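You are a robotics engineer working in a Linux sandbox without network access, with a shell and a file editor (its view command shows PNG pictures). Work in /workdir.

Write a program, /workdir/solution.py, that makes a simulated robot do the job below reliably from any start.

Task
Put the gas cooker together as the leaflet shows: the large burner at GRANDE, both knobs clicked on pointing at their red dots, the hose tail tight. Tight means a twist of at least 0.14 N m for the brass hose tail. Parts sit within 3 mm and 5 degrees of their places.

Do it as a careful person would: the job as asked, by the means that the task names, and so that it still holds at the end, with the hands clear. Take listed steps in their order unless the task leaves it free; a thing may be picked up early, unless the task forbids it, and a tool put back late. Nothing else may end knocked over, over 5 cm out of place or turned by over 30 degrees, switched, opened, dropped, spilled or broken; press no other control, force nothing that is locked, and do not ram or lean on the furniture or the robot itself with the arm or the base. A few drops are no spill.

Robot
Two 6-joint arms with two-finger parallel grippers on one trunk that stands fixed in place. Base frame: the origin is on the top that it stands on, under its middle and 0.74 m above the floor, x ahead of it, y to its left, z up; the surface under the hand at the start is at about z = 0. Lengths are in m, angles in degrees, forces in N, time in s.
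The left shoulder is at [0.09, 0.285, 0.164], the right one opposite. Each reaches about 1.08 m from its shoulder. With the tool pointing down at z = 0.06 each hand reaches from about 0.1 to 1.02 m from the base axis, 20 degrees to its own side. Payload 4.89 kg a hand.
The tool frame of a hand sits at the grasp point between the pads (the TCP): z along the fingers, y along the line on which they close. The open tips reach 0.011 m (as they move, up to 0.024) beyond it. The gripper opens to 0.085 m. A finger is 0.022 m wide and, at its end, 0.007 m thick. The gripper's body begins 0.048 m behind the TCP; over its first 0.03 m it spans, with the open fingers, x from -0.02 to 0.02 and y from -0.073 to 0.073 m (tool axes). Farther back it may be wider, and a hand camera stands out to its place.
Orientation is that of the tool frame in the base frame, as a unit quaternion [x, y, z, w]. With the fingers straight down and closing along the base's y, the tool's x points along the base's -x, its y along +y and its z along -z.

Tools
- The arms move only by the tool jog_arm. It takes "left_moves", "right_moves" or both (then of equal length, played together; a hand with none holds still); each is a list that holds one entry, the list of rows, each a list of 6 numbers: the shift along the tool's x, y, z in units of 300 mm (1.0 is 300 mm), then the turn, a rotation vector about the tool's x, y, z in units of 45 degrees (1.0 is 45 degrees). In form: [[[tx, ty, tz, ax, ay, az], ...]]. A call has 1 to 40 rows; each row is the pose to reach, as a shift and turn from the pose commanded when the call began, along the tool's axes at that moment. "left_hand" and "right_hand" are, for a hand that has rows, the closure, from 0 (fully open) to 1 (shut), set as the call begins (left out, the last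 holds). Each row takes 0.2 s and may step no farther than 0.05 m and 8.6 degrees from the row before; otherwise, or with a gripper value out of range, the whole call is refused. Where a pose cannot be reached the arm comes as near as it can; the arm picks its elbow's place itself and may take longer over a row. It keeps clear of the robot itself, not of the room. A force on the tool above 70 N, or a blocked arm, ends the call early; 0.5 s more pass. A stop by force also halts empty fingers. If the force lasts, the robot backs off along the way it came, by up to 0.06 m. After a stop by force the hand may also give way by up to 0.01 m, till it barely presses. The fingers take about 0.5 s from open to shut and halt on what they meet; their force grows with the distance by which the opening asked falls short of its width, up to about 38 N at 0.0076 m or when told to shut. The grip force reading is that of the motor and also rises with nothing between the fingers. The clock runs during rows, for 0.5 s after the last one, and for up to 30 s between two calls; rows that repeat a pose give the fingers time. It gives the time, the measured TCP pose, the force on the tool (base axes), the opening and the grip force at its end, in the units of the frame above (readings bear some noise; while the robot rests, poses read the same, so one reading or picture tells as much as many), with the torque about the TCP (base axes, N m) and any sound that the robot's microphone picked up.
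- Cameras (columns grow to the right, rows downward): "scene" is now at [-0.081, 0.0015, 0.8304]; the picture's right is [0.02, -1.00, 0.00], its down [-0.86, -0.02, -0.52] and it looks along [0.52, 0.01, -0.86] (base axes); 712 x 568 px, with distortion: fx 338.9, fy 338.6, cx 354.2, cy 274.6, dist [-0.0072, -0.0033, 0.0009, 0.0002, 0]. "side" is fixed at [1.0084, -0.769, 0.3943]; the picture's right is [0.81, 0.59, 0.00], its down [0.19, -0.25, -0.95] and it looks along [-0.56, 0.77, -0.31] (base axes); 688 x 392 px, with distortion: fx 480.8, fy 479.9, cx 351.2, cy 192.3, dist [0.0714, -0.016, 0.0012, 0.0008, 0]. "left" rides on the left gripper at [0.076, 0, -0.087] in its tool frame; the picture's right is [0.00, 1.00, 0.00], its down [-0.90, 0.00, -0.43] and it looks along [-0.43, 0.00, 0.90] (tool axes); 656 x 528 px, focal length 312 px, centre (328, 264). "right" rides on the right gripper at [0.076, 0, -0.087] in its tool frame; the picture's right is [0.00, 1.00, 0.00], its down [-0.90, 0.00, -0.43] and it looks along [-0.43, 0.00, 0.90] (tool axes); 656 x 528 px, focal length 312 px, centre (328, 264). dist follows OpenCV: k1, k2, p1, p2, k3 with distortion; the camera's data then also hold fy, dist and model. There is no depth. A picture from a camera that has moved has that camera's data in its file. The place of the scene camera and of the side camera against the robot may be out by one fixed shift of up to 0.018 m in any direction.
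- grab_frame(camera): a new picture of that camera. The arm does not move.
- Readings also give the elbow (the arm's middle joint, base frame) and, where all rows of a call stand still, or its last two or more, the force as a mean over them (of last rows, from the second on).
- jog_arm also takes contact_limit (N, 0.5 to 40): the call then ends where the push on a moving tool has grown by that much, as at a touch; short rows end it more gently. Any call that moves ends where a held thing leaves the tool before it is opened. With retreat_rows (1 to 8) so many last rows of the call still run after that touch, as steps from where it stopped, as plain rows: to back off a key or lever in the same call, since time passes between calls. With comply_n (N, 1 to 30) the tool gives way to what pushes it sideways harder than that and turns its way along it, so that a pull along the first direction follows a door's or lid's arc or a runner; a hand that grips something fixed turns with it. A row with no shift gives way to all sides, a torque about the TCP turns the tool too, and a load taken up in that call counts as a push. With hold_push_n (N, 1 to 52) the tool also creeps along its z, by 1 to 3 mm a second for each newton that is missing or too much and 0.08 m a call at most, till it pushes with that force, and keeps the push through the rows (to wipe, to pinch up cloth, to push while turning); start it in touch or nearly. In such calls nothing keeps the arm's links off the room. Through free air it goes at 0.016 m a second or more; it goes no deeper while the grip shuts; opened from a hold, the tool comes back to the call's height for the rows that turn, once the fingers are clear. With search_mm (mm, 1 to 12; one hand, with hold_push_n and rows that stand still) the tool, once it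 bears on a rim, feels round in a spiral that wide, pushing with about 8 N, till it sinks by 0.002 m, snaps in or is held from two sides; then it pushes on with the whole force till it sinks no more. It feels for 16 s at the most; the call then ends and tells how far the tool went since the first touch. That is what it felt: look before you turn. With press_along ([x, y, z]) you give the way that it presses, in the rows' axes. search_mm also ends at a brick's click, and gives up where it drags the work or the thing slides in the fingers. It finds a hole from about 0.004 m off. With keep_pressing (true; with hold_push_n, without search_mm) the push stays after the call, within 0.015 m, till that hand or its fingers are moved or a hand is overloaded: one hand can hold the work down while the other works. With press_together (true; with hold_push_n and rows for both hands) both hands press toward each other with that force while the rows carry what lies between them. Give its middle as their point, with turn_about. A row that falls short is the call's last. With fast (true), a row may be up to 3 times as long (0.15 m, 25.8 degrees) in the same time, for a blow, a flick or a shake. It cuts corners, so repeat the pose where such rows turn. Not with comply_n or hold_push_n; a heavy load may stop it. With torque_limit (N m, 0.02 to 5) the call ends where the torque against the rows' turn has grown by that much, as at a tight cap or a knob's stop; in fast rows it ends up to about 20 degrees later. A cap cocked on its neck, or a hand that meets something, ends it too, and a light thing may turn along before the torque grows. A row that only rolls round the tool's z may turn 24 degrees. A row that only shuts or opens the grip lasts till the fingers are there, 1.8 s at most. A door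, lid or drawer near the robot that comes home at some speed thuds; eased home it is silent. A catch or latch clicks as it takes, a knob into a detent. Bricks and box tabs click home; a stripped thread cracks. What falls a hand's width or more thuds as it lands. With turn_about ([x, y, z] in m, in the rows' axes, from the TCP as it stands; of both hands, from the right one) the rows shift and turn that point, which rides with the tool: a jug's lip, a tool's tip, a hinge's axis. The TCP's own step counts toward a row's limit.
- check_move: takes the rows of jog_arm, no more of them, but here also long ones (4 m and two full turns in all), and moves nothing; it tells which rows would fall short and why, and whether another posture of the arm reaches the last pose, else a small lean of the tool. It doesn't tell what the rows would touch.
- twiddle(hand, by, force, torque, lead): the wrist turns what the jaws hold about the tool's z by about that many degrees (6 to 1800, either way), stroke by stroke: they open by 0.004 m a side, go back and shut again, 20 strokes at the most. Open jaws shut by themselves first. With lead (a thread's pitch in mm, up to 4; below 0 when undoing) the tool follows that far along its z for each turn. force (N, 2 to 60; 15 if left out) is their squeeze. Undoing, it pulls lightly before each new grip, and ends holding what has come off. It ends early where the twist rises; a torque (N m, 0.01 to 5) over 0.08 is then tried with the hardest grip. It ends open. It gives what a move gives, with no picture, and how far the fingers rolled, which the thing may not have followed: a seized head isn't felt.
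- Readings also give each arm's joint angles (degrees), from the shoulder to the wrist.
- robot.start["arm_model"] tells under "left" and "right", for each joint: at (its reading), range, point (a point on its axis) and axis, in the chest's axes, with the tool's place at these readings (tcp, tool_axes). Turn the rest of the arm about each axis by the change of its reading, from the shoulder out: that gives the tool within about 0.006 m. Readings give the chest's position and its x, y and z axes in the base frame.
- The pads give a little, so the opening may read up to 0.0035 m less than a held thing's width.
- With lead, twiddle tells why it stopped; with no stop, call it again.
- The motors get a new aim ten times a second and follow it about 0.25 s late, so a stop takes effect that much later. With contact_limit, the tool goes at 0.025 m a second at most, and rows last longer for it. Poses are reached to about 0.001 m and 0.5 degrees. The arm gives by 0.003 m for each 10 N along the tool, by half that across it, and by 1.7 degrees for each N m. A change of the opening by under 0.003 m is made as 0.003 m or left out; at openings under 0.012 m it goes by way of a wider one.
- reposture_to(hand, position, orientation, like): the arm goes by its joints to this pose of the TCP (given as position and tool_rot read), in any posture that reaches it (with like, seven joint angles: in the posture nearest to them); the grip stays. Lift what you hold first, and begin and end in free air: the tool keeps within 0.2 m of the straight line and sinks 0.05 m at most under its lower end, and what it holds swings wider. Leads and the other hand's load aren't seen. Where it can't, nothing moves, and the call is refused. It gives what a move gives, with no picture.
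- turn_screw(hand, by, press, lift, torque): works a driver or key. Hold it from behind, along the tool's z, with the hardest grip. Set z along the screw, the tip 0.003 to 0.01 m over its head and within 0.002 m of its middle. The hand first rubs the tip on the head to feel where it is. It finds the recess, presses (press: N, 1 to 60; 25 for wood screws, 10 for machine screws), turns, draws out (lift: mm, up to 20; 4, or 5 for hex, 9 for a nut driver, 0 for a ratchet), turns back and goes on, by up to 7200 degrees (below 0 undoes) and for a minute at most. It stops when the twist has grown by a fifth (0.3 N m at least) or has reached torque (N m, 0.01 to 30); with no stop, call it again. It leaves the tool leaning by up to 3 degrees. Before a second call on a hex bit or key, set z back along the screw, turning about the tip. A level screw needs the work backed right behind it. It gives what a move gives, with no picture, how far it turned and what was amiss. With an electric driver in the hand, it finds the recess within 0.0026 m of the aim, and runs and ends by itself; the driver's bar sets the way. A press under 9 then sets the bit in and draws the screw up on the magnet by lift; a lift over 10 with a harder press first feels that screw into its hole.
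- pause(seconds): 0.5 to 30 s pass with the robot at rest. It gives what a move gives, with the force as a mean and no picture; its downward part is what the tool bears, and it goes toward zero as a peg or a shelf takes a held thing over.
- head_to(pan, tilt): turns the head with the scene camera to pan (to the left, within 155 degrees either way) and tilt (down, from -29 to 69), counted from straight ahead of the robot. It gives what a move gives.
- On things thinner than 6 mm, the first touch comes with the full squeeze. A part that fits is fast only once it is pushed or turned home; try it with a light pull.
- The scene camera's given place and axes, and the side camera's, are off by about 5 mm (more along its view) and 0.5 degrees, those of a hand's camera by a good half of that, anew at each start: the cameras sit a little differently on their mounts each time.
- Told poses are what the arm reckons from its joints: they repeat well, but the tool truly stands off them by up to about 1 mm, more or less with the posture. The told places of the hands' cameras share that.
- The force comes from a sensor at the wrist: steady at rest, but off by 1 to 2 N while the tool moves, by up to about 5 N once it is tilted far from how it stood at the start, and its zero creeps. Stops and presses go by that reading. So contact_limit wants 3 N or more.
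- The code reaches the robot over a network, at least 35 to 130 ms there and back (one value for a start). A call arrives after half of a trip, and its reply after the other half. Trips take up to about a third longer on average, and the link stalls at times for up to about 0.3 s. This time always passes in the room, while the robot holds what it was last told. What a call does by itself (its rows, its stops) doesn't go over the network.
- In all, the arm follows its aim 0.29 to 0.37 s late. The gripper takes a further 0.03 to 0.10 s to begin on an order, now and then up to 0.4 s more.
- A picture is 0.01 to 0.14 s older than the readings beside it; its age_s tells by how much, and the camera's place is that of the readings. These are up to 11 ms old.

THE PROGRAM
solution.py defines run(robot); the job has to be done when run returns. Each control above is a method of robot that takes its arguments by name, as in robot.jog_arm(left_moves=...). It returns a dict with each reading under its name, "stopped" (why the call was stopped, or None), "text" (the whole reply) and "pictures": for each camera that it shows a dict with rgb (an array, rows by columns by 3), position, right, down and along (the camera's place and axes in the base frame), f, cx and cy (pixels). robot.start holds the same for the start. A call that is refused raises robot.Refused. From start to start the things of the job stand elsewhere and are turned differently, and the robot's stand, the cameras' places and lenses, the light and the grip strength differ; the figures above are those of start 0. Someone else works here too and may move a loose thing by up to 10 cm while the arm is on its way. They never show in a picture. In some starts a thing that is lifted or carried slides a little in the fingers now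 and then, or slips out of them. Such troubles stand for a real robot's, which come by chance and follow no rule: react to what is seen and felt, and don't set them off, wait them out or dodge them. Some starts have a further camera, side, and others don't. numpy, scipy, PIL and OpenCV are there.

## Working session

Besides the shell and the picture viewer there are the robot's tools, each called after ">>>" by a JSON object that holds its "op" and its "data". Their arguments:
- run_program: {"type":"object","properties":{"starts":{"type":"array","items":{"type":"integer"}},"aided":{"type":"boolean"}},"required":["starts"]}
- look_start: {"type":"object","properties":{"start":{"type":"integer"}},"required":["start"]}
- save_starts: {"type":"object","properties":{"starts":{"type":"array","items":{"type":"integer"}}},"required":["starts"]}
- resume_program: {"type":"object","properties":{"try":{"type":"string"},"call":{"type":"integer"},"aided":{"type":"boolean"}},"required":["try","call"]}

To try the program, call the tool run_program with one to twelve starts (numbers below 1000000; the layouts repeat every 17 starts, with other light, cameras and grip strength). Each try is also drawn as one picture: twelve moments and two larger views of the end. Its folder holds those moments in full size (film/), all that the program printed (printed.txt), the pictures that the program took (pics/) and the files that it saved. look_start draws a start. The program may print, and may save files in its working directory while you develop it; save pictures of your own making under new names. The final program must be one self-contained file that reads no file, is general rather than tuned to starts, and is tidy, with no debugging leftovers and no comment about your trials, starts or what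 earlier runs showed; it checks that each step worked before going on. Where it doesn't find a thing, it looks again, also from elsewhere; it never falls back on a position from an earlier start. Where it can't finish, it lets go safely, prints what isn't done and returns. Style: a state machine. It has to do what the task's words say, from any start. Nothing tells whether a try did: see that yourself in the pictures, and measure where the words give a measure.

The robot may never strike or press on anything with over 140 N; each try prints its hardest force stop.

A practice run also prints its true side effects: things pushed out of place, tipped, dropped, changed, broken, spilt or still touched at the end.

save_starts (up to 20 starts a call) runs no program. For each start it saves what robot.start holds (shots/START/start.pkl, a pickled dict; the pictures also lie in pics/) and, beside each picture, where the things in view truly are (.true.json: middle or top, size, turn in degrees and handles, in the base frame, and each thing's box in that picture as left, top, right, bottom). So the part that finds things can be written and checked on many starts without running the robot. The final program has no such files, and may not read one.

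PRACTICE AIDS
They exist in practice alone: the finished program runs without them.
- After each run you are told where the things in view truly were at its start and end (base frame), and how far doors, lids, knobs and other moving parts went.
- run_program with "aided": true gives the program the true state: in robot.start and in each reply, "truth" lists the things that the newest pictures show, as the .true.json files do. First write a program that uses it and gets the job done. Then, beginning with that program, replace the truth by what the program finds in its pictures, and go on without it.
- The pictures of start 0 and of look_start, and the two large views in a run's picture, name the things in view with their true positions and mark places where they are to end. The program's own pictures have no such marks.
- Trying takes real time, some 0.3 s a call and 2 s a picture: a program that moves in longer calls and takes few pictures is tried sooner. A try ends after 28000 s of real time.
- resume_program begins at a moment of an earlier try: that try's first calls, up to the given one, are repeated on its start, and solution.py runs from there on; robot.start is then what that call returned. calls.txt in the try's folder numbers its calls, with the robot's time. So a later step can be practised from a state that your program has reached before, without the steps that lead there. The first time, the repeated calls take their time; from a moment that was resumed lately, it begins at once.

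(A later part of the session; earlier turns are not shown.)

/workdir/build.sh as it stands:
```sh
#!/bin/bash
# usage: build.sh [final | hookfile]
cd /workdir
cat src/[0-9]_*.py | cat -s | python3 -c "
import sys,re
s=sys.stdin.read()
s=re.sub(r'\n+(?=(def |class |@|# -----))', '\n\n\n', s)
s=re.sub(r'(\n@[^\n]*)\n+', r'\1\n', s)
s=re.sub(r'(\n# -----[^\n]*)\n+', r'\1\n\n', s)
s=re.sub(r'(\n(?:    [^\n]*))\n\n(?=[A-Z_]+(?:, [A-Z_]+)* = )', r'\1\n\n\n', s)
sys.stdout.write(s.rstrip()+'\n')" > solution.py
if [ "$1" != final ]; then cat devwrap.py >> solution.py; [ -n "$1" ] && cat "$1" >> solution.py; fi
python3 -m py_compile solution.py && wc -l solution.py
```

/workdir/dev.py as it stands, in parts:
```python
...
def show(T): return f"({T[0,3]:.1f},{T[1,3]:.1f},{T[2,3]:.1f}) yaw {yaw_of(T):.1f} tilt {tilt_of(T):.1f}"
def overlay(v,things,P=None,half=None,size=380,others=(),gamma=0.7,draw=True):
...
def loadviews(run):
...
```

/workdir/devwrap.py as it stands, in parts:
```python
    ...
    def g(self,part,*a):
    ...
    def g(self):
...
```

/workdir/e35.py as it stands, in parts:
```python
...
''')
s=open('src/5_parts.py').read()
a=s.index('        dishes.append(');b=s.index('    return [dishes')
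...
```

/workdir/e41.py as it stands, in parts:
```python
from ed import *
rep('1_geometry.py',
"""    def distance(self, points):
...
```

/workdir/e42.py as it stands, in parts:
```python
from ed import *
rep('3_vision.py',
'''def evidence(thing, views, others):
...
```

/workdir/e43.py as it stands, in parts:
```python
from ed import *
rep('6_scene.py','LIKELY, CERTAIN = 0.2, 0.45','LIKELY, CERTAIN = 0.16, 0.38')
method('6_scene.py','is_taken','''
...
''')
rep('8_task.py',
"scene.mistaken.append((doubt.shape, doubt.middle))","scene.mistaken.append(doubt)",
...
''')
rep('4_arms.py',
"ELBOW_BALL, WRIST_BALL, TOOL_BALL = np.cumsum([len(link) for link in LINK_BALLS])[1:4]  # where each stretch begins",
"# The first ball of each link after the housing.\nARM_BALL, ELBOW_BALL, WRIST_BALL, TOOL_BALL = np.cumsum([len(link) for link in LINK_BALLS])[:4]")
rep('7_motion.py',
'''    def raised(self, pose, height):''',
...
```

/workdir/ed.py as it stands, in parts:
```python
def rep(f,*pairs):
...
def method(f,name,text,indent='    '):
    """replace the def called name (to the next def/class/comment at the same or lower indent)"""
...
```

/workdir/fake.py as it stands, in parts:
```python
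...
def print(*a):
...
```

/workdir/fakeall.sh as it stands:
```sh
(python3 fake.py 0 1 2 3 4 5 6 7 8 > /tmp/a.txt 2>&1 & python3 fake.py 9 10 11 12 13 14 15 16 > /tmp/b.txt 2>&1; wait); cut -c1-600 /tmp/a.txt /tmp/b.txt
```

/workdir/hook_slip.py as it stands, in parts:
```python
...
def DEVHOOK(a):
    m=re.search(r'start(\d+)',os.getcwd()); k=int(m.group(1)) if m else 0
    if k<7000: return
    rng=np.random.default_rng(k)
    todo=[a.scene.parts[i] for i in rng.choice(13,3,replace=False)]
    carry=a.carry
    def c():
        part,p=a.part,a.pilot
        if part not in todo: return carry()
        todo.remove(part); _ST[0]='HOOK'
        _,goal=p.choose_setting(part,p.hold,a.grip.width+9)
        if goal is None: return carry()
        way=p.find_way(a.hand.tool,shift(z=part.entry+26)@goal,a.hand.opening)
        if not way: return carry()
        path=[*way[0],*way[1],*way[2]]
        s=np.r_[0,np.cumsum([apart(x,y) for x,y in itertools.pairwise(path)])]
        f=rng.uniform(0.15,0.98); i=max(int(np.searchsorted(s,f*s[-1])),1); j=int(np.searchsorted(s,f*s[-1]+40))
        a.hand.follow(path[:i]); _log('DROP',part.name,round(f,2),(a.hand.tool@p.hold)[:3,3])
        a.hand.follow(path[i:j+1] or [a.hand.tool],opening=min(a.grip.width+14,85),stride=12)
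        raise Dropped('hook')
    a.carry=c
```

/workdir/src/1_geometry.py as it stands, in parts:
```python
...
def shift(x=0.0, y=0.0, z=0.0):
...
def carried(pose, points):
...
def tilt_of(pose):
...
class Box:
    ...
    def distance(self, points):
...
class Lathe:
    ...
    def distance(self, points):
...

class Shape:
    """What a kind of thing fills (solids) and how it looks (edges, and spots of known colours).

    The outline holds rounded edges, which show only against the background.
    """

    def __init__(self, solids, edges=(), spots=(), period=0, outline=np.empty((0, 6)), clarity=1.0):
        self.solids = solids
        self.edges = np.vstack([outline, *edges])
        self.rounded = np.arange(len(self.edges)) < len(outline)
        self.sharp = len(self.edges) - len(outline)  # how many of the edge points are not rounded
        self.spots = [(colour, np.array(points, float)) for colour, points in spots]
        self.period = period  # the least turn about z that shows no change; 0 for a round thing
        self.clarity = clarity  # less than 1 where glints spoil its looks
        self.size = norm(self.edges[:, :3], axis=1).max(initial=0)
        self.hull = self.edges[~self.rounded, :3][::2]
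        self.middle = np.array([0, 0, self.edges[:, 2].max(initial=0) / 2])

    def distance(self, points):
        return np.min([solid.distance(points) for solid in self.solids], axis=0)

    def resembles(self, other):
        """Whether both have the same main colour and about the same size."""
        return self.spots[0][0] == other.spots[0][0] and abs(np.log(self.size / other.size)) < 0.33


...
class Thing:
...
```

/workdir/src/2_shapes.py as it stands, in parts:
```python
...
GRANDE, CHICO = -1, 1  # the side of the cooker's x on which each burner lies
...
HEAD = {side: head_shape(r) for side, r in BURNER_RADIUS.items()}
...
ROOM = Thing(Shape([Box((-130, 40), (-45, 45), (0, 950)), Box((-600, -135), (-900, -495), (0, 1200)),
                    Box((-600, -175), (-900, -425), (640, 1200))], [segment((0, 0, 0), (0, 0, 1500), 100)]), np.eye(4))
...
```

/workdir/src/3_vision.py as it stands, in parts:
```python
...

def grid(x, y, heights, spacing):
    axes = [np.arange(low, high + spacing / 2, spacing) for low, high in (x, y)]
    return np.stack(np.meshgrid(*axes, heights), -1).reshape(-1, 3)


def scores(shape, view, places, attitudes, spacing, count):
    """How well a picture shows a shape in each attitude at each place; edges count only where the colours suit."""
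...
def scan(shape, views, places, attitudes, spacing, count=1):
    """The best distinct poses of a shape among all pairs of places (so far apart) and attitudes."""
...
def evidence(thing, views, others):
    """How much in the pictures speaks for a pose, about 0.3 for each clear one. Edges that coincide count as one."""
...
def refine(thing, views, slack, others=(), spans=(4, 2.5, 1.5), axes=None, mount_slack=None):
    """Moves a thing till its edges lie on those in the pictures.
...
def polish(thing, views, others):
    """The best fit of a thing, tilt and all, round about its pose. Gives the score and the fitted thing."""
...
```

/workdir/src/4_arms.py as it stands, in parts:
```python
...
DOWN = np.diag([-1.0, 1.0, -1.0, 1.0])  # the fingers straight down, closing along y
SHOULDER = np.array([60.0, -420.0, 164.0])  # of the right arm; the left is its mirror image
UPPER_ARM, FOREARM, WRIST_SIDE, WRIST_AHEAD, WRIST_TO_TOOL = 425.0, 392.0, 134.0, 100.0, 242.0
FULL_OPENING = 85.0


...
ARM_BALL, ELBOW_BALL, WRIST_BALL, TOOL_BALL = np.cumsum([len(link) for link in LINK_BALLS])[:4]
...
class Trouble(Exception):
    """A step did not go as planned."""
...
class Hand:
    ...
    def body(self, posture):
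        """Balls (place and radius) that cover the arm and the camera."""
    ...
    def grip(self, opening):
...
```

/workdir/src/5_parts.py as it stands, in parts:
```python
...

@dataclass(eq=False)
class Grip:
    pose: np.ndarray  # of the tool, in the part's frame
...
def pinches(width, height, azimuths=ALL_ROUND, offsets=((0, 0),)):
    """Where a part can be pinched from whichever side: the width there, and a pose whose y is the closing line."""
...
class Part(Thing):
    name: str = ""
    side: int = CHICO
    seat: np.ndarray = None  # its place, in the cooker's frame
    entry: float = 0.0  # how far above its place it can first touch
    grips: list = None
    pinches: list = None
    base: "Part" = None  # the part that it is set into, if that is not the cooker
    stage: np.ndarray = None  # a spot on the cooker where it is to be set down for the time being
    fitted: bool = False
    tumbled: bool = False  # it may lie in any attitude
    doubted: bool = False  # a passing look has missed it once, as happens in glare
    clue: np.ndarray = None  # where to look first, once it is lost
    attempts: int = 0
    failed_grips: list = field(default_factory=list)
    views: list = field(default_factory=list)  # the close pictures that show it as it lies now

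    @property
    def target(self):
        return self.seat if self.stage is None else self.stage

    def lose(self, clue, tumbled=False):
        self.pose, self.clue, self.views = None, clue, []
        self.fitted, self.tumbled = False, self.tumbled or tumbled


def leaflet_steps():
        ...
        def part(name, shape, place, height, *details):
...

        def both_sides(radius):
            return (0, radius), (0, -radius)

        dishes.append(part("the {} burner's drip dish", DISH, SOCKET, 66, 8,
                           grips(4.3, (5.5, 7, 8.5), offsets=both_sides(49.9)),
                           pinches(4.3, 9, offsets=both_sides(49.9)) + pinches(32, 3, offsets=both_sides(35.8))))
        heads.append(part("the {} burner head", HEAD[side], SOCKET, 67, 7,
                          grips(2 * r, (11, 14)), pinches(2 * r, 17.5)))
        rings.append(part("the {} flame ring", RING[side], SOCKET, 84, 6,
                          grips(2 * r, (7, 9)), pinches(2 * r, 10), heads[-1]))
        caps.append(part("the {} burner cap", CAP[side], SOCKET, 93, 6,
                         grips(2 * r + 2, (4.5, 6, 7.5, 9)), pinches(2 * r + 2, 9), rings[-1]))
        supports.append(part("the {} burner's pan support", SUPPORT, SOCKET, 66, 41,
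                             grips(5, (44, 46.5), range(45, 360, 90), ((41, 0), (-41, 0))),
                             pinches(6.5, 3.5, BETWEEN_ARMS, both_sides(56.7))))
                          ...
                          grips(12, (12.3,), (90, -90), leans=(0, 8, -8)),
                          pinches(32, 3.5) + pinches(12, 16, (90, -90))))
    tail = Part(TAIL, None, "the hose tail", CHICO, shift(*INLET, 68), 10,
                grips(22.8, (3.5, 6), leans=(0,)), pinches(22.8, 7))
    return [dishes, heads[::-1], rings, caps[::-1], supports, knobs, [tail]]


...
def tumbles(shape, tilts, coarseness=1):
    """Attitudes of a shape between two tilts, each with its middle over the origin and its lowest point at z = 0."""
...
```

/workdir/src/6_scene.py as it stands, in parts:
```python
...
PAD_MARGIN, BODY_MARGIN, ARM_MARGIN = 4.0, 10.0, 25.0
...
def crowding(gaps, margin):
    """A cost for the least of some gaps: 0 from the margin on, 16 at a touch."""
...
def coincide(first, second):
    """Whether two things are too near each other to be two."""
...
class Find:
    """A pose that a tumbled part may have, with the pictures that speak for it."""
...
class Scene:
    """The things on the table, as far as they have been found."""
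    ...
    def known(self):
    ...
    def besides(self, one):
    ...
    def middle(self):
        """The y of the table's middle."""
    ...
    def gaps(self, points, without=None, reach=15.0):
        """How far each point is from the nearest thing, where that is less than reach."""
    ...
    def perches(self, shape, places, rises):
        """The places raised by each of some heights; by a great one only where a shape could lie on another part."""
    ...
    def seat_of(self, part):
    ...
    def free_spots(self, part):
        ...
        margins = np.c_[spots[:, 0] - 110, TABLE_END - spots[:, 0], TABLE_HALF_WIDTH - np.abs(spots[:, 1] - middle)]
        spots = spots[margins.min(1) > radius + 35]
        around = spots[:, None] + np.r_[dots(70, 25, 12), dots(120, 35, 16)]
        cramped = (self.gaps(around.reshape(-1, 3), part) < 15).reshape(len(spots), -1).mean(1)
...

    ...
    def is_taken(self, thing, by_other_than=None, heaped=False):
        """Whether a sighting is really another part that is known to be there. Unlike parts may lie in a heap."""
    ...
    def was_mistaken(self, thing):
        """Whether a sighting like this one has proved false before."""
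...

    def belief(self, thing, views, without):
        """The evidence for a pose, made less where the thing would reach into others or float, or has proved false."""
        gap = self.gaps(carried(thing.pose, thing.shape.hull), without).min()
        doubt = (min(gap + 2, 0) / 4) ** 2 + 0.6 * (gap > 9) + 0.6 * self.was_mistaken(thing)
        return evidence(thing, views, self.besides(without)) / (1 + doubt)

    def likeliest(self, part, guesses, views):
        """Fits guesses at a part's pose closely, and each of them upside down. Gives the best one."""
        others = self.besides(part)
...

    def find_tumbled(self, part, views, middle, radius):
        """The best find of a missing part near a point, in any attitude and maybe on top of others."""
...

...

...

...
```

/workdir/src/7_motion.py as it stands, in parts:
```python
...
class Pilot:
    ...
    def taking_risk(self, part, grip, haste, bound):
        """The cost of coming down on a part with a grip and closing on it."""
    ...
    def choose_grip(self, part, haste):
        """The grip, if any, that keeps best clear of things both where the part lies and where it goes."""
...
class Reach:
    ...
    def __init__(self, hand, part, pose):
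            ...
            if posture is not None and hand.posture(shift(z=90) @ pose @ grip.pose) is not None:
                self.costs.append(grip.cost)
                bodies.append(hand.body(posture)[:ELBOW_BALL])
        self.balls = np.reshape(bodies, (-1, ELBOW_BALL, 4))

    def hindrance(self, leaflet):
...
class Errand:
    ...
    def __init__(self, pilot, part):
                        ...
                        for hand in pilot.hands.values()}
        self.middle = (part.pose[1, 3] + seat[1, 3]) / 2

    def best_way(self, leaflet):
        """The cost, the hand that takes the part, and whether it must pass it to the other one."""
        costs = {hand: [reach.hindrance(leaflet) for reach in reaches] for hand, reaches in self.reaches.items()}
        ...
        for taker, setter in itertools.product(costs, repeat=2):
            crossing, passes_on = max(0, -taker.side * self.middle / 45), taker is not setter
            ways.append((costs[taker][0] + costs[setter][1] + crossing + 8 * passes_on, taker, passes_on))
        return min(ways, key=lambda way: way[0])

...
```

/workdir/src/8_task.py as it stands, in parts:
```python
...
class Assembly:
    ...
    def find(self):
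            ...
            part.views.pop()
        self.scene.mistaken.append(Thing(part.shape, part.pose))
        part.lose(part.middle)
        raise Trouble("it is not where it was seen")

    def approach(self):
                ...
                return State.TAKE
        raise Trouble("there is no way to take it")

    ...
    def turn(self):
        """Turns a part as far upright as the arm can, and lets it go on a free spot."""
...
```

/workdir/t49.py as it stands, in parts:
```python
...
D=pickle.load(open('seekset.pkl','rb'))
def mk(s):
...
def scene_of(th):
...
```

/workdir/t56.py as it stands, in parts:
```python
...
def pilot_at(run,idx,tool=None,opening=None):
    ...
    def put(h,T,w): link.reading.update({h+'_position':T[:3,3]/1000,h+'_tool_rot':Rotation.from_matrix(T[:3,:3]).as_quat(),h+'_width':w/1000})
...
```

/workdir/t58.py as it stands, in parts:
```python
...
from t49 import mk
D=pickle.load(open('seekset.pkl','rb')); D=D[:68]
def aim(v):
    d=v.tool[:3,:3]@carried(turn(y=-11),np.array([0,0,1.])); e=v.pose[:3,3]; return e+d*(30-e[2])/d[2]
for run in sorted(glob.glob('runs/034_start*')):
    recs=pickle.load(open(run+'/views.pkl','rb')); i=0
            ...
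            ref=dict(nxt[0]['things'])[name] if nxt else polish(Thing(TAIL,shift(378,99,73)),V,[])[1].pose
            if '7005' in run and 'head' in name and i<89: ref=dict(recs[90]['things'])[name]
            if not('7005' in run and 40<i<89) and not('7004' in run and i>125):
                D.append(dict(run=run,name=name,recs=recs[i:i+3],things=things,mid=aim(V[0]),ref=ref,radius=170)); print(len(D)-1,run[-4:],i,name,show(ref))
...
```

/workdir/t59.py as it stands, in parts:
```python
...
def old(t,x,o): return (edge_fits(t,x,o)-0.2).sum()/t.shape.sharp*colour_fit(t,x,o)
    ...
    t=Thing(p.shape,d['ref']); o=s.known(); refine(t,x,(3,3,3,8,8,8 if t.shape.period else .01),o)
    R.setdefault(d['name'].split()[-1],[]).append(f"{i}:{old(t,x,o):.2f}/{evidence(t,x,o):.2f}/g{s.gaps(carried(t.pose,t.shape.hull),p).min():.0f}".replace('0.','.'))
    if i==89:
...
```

```bash
cd /workdir && cat > e44.py <<'EOF'
from ed import *
rep('6_scene.py',
"        spots = spots[margins.min(1) > radius + 35]\n",
"""        from_shoulder = norm(np.abs(spots[:, :2]) - np.abs(SHOULDER[:2]), axis=1)
        spots = spots[(margins.min(1) > radius + 35) & (from_shoulder > LEAST_REACH)]
""")
rep('4_arms.py',"FULL_OPENING = 85.0\n","LEAST_REACH = 290.0  # from the shoulder, for taking a thing off the table from straight above\nFULL_OPENING = 85.0\n")
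method('6_scene.py','find_tumbled','''
    def ranked(self, part, poses, views):
        """Fits a missing part roughly from each of some poses. Gives the fits that can be true, the likeliest first."""
        guesses = [Thing(part.shape, pose) for pose in poses]
        for guess in guesses:
            refine(guess, views, (5, 5, 5, 10, 10, 15 if part.shape.period else 0.01), self.known(), (8, 5, 3, 1.5))
        guesses = [guess for guess in guesses if not self.is_taken(guess, heaped=True)]
        return sorted(guesses, key=lambda guess: -self.belief(guess, views, part))

    def find_tumbled(self, part, views, middle, radius):
        """The best find of a missing part near a point, in any attitude and maybe on top of others."""
        def scanned(places, coarseness, spacing):
            return [pose for tilt in range(0, 180, 30)
                    for pose in scan(shape, views, places, tumbles(shape, (tilt, tilt + 31), coarseness), spacing, 3)]

        shape, seat, leads = part.shape, self.seat_of(part), []
        places = self.perches(shape, self.places(middle, radius, np.clip(shape.size / 8, 4, 7)), range(0, 49, 16))
        seated = [shift(z=2) @ seat] if norm(seat[:2, 3] - middle[:2]) < radius else []
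        for guess in self.ranked(part, scanned(places, 2 if shape.period else 1, 5) + seated, views):
            if len(leads) < 4 and not any(coincide(guess, lead) for lead in leads):
                leads.append(guess)
        if leads:
            near = [self.places(lead.middle, 8 + shape.size / 6, np.clip(shape.size / 12, 2, 5)) for lead in leads]
            places = self.perches(shape, np.vstack(near), range(0, 49, 8))
            leads = self.ranked(part, [lead.pose for lead in leads] + scanned(places, 1, 4), views)
        best = self.likeliest(part, leads[:3], views)
        if best is None or self.is_taken(best, heaped=True):
            return Find()
        return Find(self.belief(best, views, part), best, views)
''')
rep('5_parts.py',
'''@dataclass(eq=False)
class Part(Thing):''',
'''def endwise(length):
    """The pinch of a part by its two ends, for when it has rolled against something."""
    return [(length, shift(z=length / 2) @ turn(x=90))]


@dataclass(eq=False)
class Part(Thing):''',
"pinches(2 * r, 17.5)))","pinches(2 * r, 17.5) + endwise(23)))",
"pinches(2 * r, 10), heads","pinches(2 * r, 10) + endwise(15), heads",
"pinches(2 * r + 2, 9), rings","pinches(2 * r + 2, 9) + endwise(14), rings",
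"pinches(12, 16, (90, -90))))","pinches(12, 16, (90, -90)) + endwise(21.5)))",
"pinches(22.8, 7))","pinches(22.8, 7) + endwise(37.5))",
"    failed_grips: list = field(default_factory=list)\n",
"    failed_grips: list = field(default_factory=list)\n    failed_hands: list = field(default_factory=list)  # a hand for each time that it found no way to take it\n")
rep('8_task.py','''        raise Trouble("there is no way to take it")''','''        part.failed_hands.append(self.hand)
        if part.tumbled and len(part.failed_hands) % 2 == 0:
            self.disbelieve()
        raise Trouble("there is no way to take it")

    def disbelieve(self):
        """Takes the sighting of the part for false, so that it is looked for anew."""
        self.scene.mistaken.append(Thing(self.part.shape, self.part.pose))
        self.part.lose(self.part.middle)''',
'''        self.scene.mistaken.append(Thing(part.shape, part.pose))
        part.lose(part.middle)
''','''        self.disbelieve()
''')
rep('7_motion.py',
'''                self.costs.append(grip.cost)
                bodies.append(hand.body(posture)[:ELBOW_BALL])
''','''                bodies.append(hand.body(posture)[:ELBOW_BALL])
                self.costs.append(grip.cost + crowding(ROOM.distance(bodies[-1][:, :3]) - bodies[-1][:, 3], BODY_MARGIN))
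''',
"        self.middle = (part.pose[1, 3] + seat[1, 3]) / 2\n",
"""        middle = (part.pose[1, 3] + seat[1, 3]) / 2
        self.dislikes = {hand: max(0, -hand.side * middle / 45) + 12 * part.failed_hands.count(hand)
                         for hand in self.reaches}
""",
'''            crossing, passes_on = max(0, -taker.side * self.middle / 45), taker is not setter
            ways.append((costs[taker][0] + costs[setter][1] + crossing + 8 * passes_on, taker, passes_on))
''','''            passes_on = taker is not setter
            ways.append((costs[taker][0] + costs[setter][1] + self.dislikes[taker] + 8 * passes_on, taker, passes_on))
''')
EOF
python3 e44.py
sed -i 's/D=D\[:68\]/D=D[:96]/; s/034_start/035_start/' t58.py
python3 - <<'EOF'
s=open('/workdir/t58.py').read()
s=s.replace("            if '7005' in run and 'head' in name and i<89: ref=dict(recs[90]['things'])[name]\n","            if '7009' in run: ref=polish(Thing(HEAD[CHICO],shift(526,-24,89)@turn(y=180)),V,[])[1].pose if i==39 else dict(recs[38]['things'])[name]\n")
s=s.replace("if not('7005' in run and 40<i<89) and not('7004' in run and i>125):","if nxt and not('7009' in run and i>39) and not('7002' in run and i>115) and '7004' not in run:")
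open('/workdir/t58.py','w').write(s)
EOF
python3 t58.py | cut -c1-80; timeout 500 python3 t49.py pos 89 78 32 9 65 $(seq 96 125) 2>&1 | cut -c1-80
```

```text
96 7002 25 the small burner's drip dish (525.6,186.8,65.9) yaw 0.2 tilt 0.4
97 7002 54 the small burner cap (346.6,258.8,5.0) yaw -0.1 tilt 7.2
98 7002 88 the hose tail (604.5,319.0,19.6) yaw -3.6 tilt 106.2
99 7002 96 the hose tail (252.1,364.7,0.3) yaw -0.1 tilt 3.1
100 7002 104 the hose tail (250.2,369.6,0.1) yaw -0.7 tilt 1.1
101 7002 112 the hose tail (249.6,369.2,1.0) yaw 0.1 tilt 1.0
102 7005 26 the small burner's drip dish (550.0,190.8,19.3) yaw -0.5 tilt 17.9
103 7005 38 the small burner head (507.9,148.6,28.9) yaw -49.8 tilt 158.2
104 7005 52 the small burner head (493.9,457.3,4.8) yaw 3.2 tilt 39.9
105 7005 76 the small burner cap (289.1,2.4,1.9) yaw 24.8 tilt 12.4
106 7007 25 the small burner's drip dish (512.2,-57.2,65.5) yaw -180.0 tilt 0.1
107 7007 49 the small flame ring (442.7,224.6,4.1) yaw -0.1 tilt 0.6
108 7007 57 the small flame ring (480.1,141.1,65.9) yaw 0.0 tilt 0.5
109 7007 89 the small burner's knob (449.4,-25.1,66.4) yaw -64.9 tilt 0.7
110 7008 63 the small burner's pan support (528.7,126.8,8.9) yaw 1.8 tilt 4.6
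111 7008 75 the large burner's knob (661.2,-309.9,17.0) yaw -76.0 tilt 125.7
112 7008 83 the large burner's knob (609.4,-637.7,-0.3) yaw 86.9 tilt 0.4
113 7008 95 the small burner's knob (530.0,54.1,-0.8) yaw 65.8 tilt 0.6
114 7009 29 the small burner head (500.1,197.2,34.1) yaw 3.9 tilt 155.4
115 7010 27 the small burner head (486.1,61.4,4.5) yaw 1.4 tilt 39.1
116 7010 64 the small burner's pan support (443.3,-16.8,86.8) yaw 11.8 tilt 21.1
117 7011 44 the small burner cap (436.9,165.8,19.8) yaw -177.6 tilt 161.5
118 7011 52 the small burner cap (543.5,95.0,65.7) yaw -0.2 tilt 0.9
119 7011 68 the large burner's pan support (456.3,-154.2,74.5) yaw 85.3 tilt 7.9
89  head yes ok t155 b0.45 m0.55 0.63 0.40 0.56 gap-1 43s
78  tail NOT ok t106 b0.35 m0.40 0.48 0.34 0.39 gap0 17s
32  cap yes DIFF 83 53 t172 b0.75 m0.69 0.85 0.57 0.64 gap-2 27s
9  knob yes DIFF 3 26 t124 b0.72 m0.64 0.62 0.65 0.65 gap0 50s
65  head NOT DIFF 169 152 t109 b0.01 m0.48 0.09 0.63 0.61 gap-10 16s
96  dish yes ok t1 b1.11 m0.64 0.72 0.60 0.61 gap-1 33s
97  cap yes DIFF 2 38 t7 b0.60 m0.59 0.57 0.62 0.58 gap-1 26s
98  tail NOT ok t107 b0.34 m0.39 0.41 0.38 0.37 gap1 19s
99  tail NOT DIFF 3 7 t18 b0.34 m0.46 0.61 0.27 0.58 gap-2 16s
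100  tail NOT ok t5 b0.35 m0.41 0.37 0.40 0.42 gap-2 15s
101  tail yes ok t1 b0.56 m0.69 0.63 0.74 0.68 gap-0 15s
102  dish yes ok t18 b1.43 m0.79 0.78 0.74 0.85 gap-0 38s
103  head yes ok t158 b0.44 m0.58 0.67 0.39 0.61 gap-1 44s
104  head yes ok t41 b0.88 m0.60 0.54 0.64 0.64 gap0 22s
105  cap NOT DIFF 5 182 t27 b0.21 m0.64 0.64 0.00 0.64 gap-6 22s
106  dish yes ok t0 b1.29 m0.72 0.74 0.70 0.71 gap-0 29s
107  ring yes ok t1 b0.97 m0.81 0.84 0.82 0.78 gap-0 26s
108  ring yes ok t1 b0.83 m0.73 0.73 0.71 0.74 gap-0 24s
109  knob yes ok t1 b0.81 m0.70 0.70 0.61 0.78 gap-0 116s
110  support yes ok t5 b0.97 m0.71 0.68 0.74 0.70 gap-0 114s
111  knob yes ok t124 b0.57 m0.56 0.61 0.43 0.65 gap-1 63s
112  knob yes ok t0 b0.78 m0.66 0.58 0.71 0.69 gap-0 35s
113  knob yes ok t0 b0.83 m0.70 0.70 0.73 0.67 gap-0 69s
114  head yes ok t156 b0.53 m0.57 0.65 0.55 0.49 gap1 43s
```

```bash
cd /workdir && sed -i "s/if nxt and not('7009'/if (nxt or '7009' in run) and not('7009'/" t58.py && python3 t58.py | grep 7009; python3 t49.py pos 115 116 | cut -c1-80; cat > t60.py <<'EOF'
from t56 import *
recs=pickle.load(open('runs/035_start7010/views.pkl','rb')); idx=[i for i,r in enumerate(recs) if r['state']=='FIND the hose tail'][3]
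p,s,r=pilot_at('035_start7010',idx); part=s.parts[-1]; print(r['hand'],show(part.pose),part.pose[:3,2],show(s.cooker.pose),carried(inv(s.cooker.pose),part.middle))
for hn in ('right','left'):
  for h in p.hands.values(): p.put(h.name,h.rest,85)
  p.hand=p.hands[hn]; p.put(hn,shift(500,-150,250)@DOWN,85); t=time.time(); g=p.choose_grip(part,0.005)
  print(hn,g and (g.width,g.opening,p.taking_risk(part,g,0,99),tilt_of(part.pose@g.pose@DOWN)),time.time()-t)
from t49 import D,mk
d=D[32]; x=[mk(r) for r in d['recs']]; s2=scene_of(d['things']); q=[q for q in s2.parts if q.name==d['name']][0]; q.pose=None; f=s2.find_tumbled(q,x,d['mid'],170); print(d['name'])
v=loadviews('035_start7010')[idx]
cv2.imwrite('view/c035.png',np.hstack([overlay(x[0],[f.thing],half=60,size=300),overlay(x[1],[f.thing],half=60,size=300,draw=False),overlay(v,[part],half=160,size=300)]))
EOF
python3 t60.py
```

```text
114 7009 29 the small burner head (500.1,197.2,34.1) yaw 3.9 tilt 155.4
115 7009 39 the small burner head (526.4,-24.8,89.0) yaw -149.8 tilt 177.5
115  head NOT ok t178 b0.34 m0.47 0.57 0.39 0.46 gap-1 58s
116  head yes ok t39 b0.93 m0.65 0.69 0.50 0.73 gap-1 48s
right (490.6,-180.2,9.9) yaw 4.3 tilt 86.1 [1.   0.02 0.07] (506.3,-59.0,0.0) yaw 177.4 tilt 0.0 [ -8.53 120.56  11.16]
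right (37.5, 53.5, np.float64(13.458901733877033), np.float64(18.470569214288634)) 11.405241012573242
left (37.5, 53.5, np.float64(24.087653342559015), np.float64(4.966839436248752)) 10.251150608062744
the large burner cap
```

View /workdir/view/c035.png

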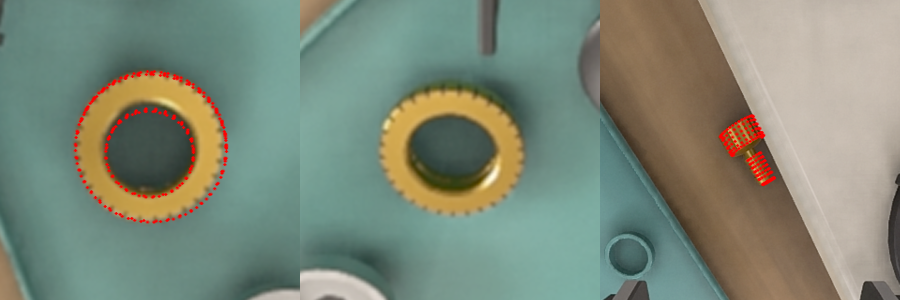

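```bash
cd /workdir && cat > e45.py <<'EOF'
from ed import *
rep('1_geometry.py','''    def resembles(self, other):''','''    @functools.cached_property
    def filling(self):
        """Points all through the body of a small shape."""
        points = grid((-self.size, self.size), (-self.size, self.size), np.arange(1, 2 * self.middle[2], 3), 3)
        return points[self.distance(points) <= 0]

    def resembles(self, other):''',
'''class Shape:''','''def grid(x, y, heights, spacing):
    axes = [np.arange(low, high + spacing / 2, spacing) for low, high in (x, y)]
    return np.stack(np.meshgrid(*axes, heights), -1).reshape(-1, 3)


class Shape:''')
rep('3_vision.py','''def grid(x, y, heights, spacing):
    axes = [np.arange(low, high + spacing / 2, spacing) for low, high in (x, y)]
    return np.stack(np.meshgrid(*axes, heights), -1).reshape(-1, 3)


''','')
method('6_scene.py','belief','''
    def belief(self, thing, views, without):
        """The evidence for a pose, made less where the thing would reach into others or float, or has proved false."""
        gap = self.gaps(carried(thing.pose, thing.shape.hull), without).min()
        shared = (self.gaps(carried(thing.pose, thing.shape.filling), without) < -1).mean()
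        doubt = (min(gap + 2, 0) / 5) ** 2 + (shared / 0.15) ** 2 + 0.6 * (gap > 9) + 0.6 * self.was_mistaken(thing)
        return evidence(thing, views, self.besides(without)) / (1 + doubt)
''')
EOF
python3 e45.py; python3 - <<'EOF'
import re
s=open('/workdir/t59.py').read()
s=s.replace("""{old(t,x,o):.2f}/{evidence(t,x,o):.2f}/g{s.gaps(carried(t.pose,t.shape.hull),p).min():.0f}".replace('0.','.'))""","""{evidence(t,x,o):.2f}/{s.belief(t,x,p):.2f}".replace('0.','.')) if s.belief(t,x,p)<max(0.4,0.9*evidence(t,x,o)) else 0""")
open('/workdir/t59.py','w').write(s)
EOF
python3 t59.py; python3 t49.py pos 32 105 | cut -c1-80; python3 t49.py neg 32 77 | cut -c1-80; python3 -c "
from dev import *
print([len(p.shape.filling) for p in Scene().parts])"
```

```text
phantom 0.5455271166159141 0.19478593261892238 [np.float64(0.029617993259452854), np.float64(0.08170222543851702), np.float64(0.08259663230570134)]
knob 9:.29/.28
tail 78:.34/.34 98:.31/.31 99:.32/.32
cap 105:.37/.37
head 115:.33/.33
32  cap yes ok t22 b0.44 m0.40 0.46 0.45 0.29 gap-0 24s
105  cap NOT DIFF 5 182 t22 b0.24 m0.62 0.61 0.00 0.64 gap-5 19s
32 NEG cap NOT DIFF 84 53 t170 b0.25 m0.55 0.82 0.46 0.41 gap-2 25s
77 NEG cap NOT DIFF 148 28 t57 b0.26 m0.29 0.22 0.35 0.30 gap-1 23s
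[1111, 1111, 580, 992, 599, 400, 358, 736, 1314, 1314, 441, 441, 274]
```

```bash
cd /workdir && sed -i 's/rng.choice(13,3,replace=False)/rng.choice(13 if k<8000 else 10,3,replace=False)/' hook_slip.py && ./build.sh hook_slip.py && python3 lint.py | head; awk 'length>120' src/*.py; bash fakeall.sh 2>&1 | cut -c1-150 | tail -20
```

```text
2175 solution.py
unused arg DEVHOOK a
                self.costs.append(grip.cost + crowding(ROOM.distance(bodies[-1][:, :3]) - bodies[-1][:, 3], BODY_MARGIN))
0 STAGEcap SLIDE30 sliddis:l3h0b1:-25 sliddis:l2h0b1:-12 SLIDE-30 slid:l3h0b1:-25 slid:l3h0b1:-25 | rows 1396 cpu 24
1 G4+1cap G5+0support | rows 1250 cpu 15
2 SLIDE-70 sliddis:l3h0b1:-25 SLIDE70 slid:l3h0b1:-25 slid:l2h0b0:-12 | rows 1362 cpu 20
3 SLIDE30 sliddis:l3h210b1:-12 sliddis:l2h0b1:-12 SLIDE-30 slid:l2h0b1:-12 slid:l3h0b1:-25 | rows 1505 cpu 24
4 STAGEcap SLIDE100 sliddis:l3h260b1:-12 G4+1cap SLIDE-100 slid:l3h0b1:-25 | rows 1521 cpu 25
5 SLIDE20 sliddis:l2h0b1:-12 sliddis:l3h0b1:-25 | rows 1289 cpu 19
6 G7+4cap SLIDE-10 slidkno:l2h0b1:-12 slidkno:l3h0b1:-25 | rows 1374 cpu 24
7 SLIDE40 sliddis:l3h320b1:-12 sliddis:l3h0b1:-25 SLIDE-40 slid:l3h0b1:-25 slid:l3h0b1:-25 | rows 1379 cpu 25
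8 SLIDE30 sliddis:l3h210b1:-12 sliddis:l3h0b1:-12 G7+16cap SLIDE-30 slid:l3h0b1:-25 slid:l3h0b1:-25 | rows 1345 cpu 30
9  | rows 1236 cpu 13
10 STAGEcap SLIDE70 sliddis:l3h0b1:-25 SLIDE-70 slid:l2h0b0:-12 slid:l3h0b1:-25 | rows 1447 cpu 25
11  | rows 1224 cpu 13
12 STAGEcap SLIDE50 sliddis:l3h0b1:-25 sliddis:l2h0b0:-12 G3+1cap SLIDE-50 slid:l3h0b0:-25 slid:l3h0b1:-25 | rows 1417 cpu 26
13 SLIDE20 sliddis:l2h0b1:-12 sliddis:l3h0b1:-25 | rows 1291 cpu 19
14 SLIDE70 sliddis:l3h320b1:-12 sliddis:l2h0b0:-12 SLIDE-40 slidtai:l3h260b1:-12 slidtai:l3h0b1:-25 SLIDE-30 slid:l3h0b1:-25 slid:l3h0b1:-25 | rows 15
15 G7+0dish G2+3support | rows 1249 cpu 18
16 G4+1cap | rows 1278 cpu 14
```

```bash
cd /workdir && python3 - <<'EOF'
from ed import *
rep('7_motion.py','''                bodies.append(hand.body(posture)[:ELBOW_BALL])
                self.costs.append(grip.cost + crowding(ROOM.distance(bodies[-1][:, :3]) - bodies[-1][:, 3], BODY_MARGIN))
''','''                body = hand.body(posture)[:ELBOW_BALL]
                self.costs.append(grip.cost + crowding(ROOM.distance(body[:, :3]) - body[:, 3], BODY_MARGIN))
                bodies.append(body)
''')
EOF
./build.sh hook_slip.py; cp -r src bak/src_036
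```

```text
2176 solution.py
```

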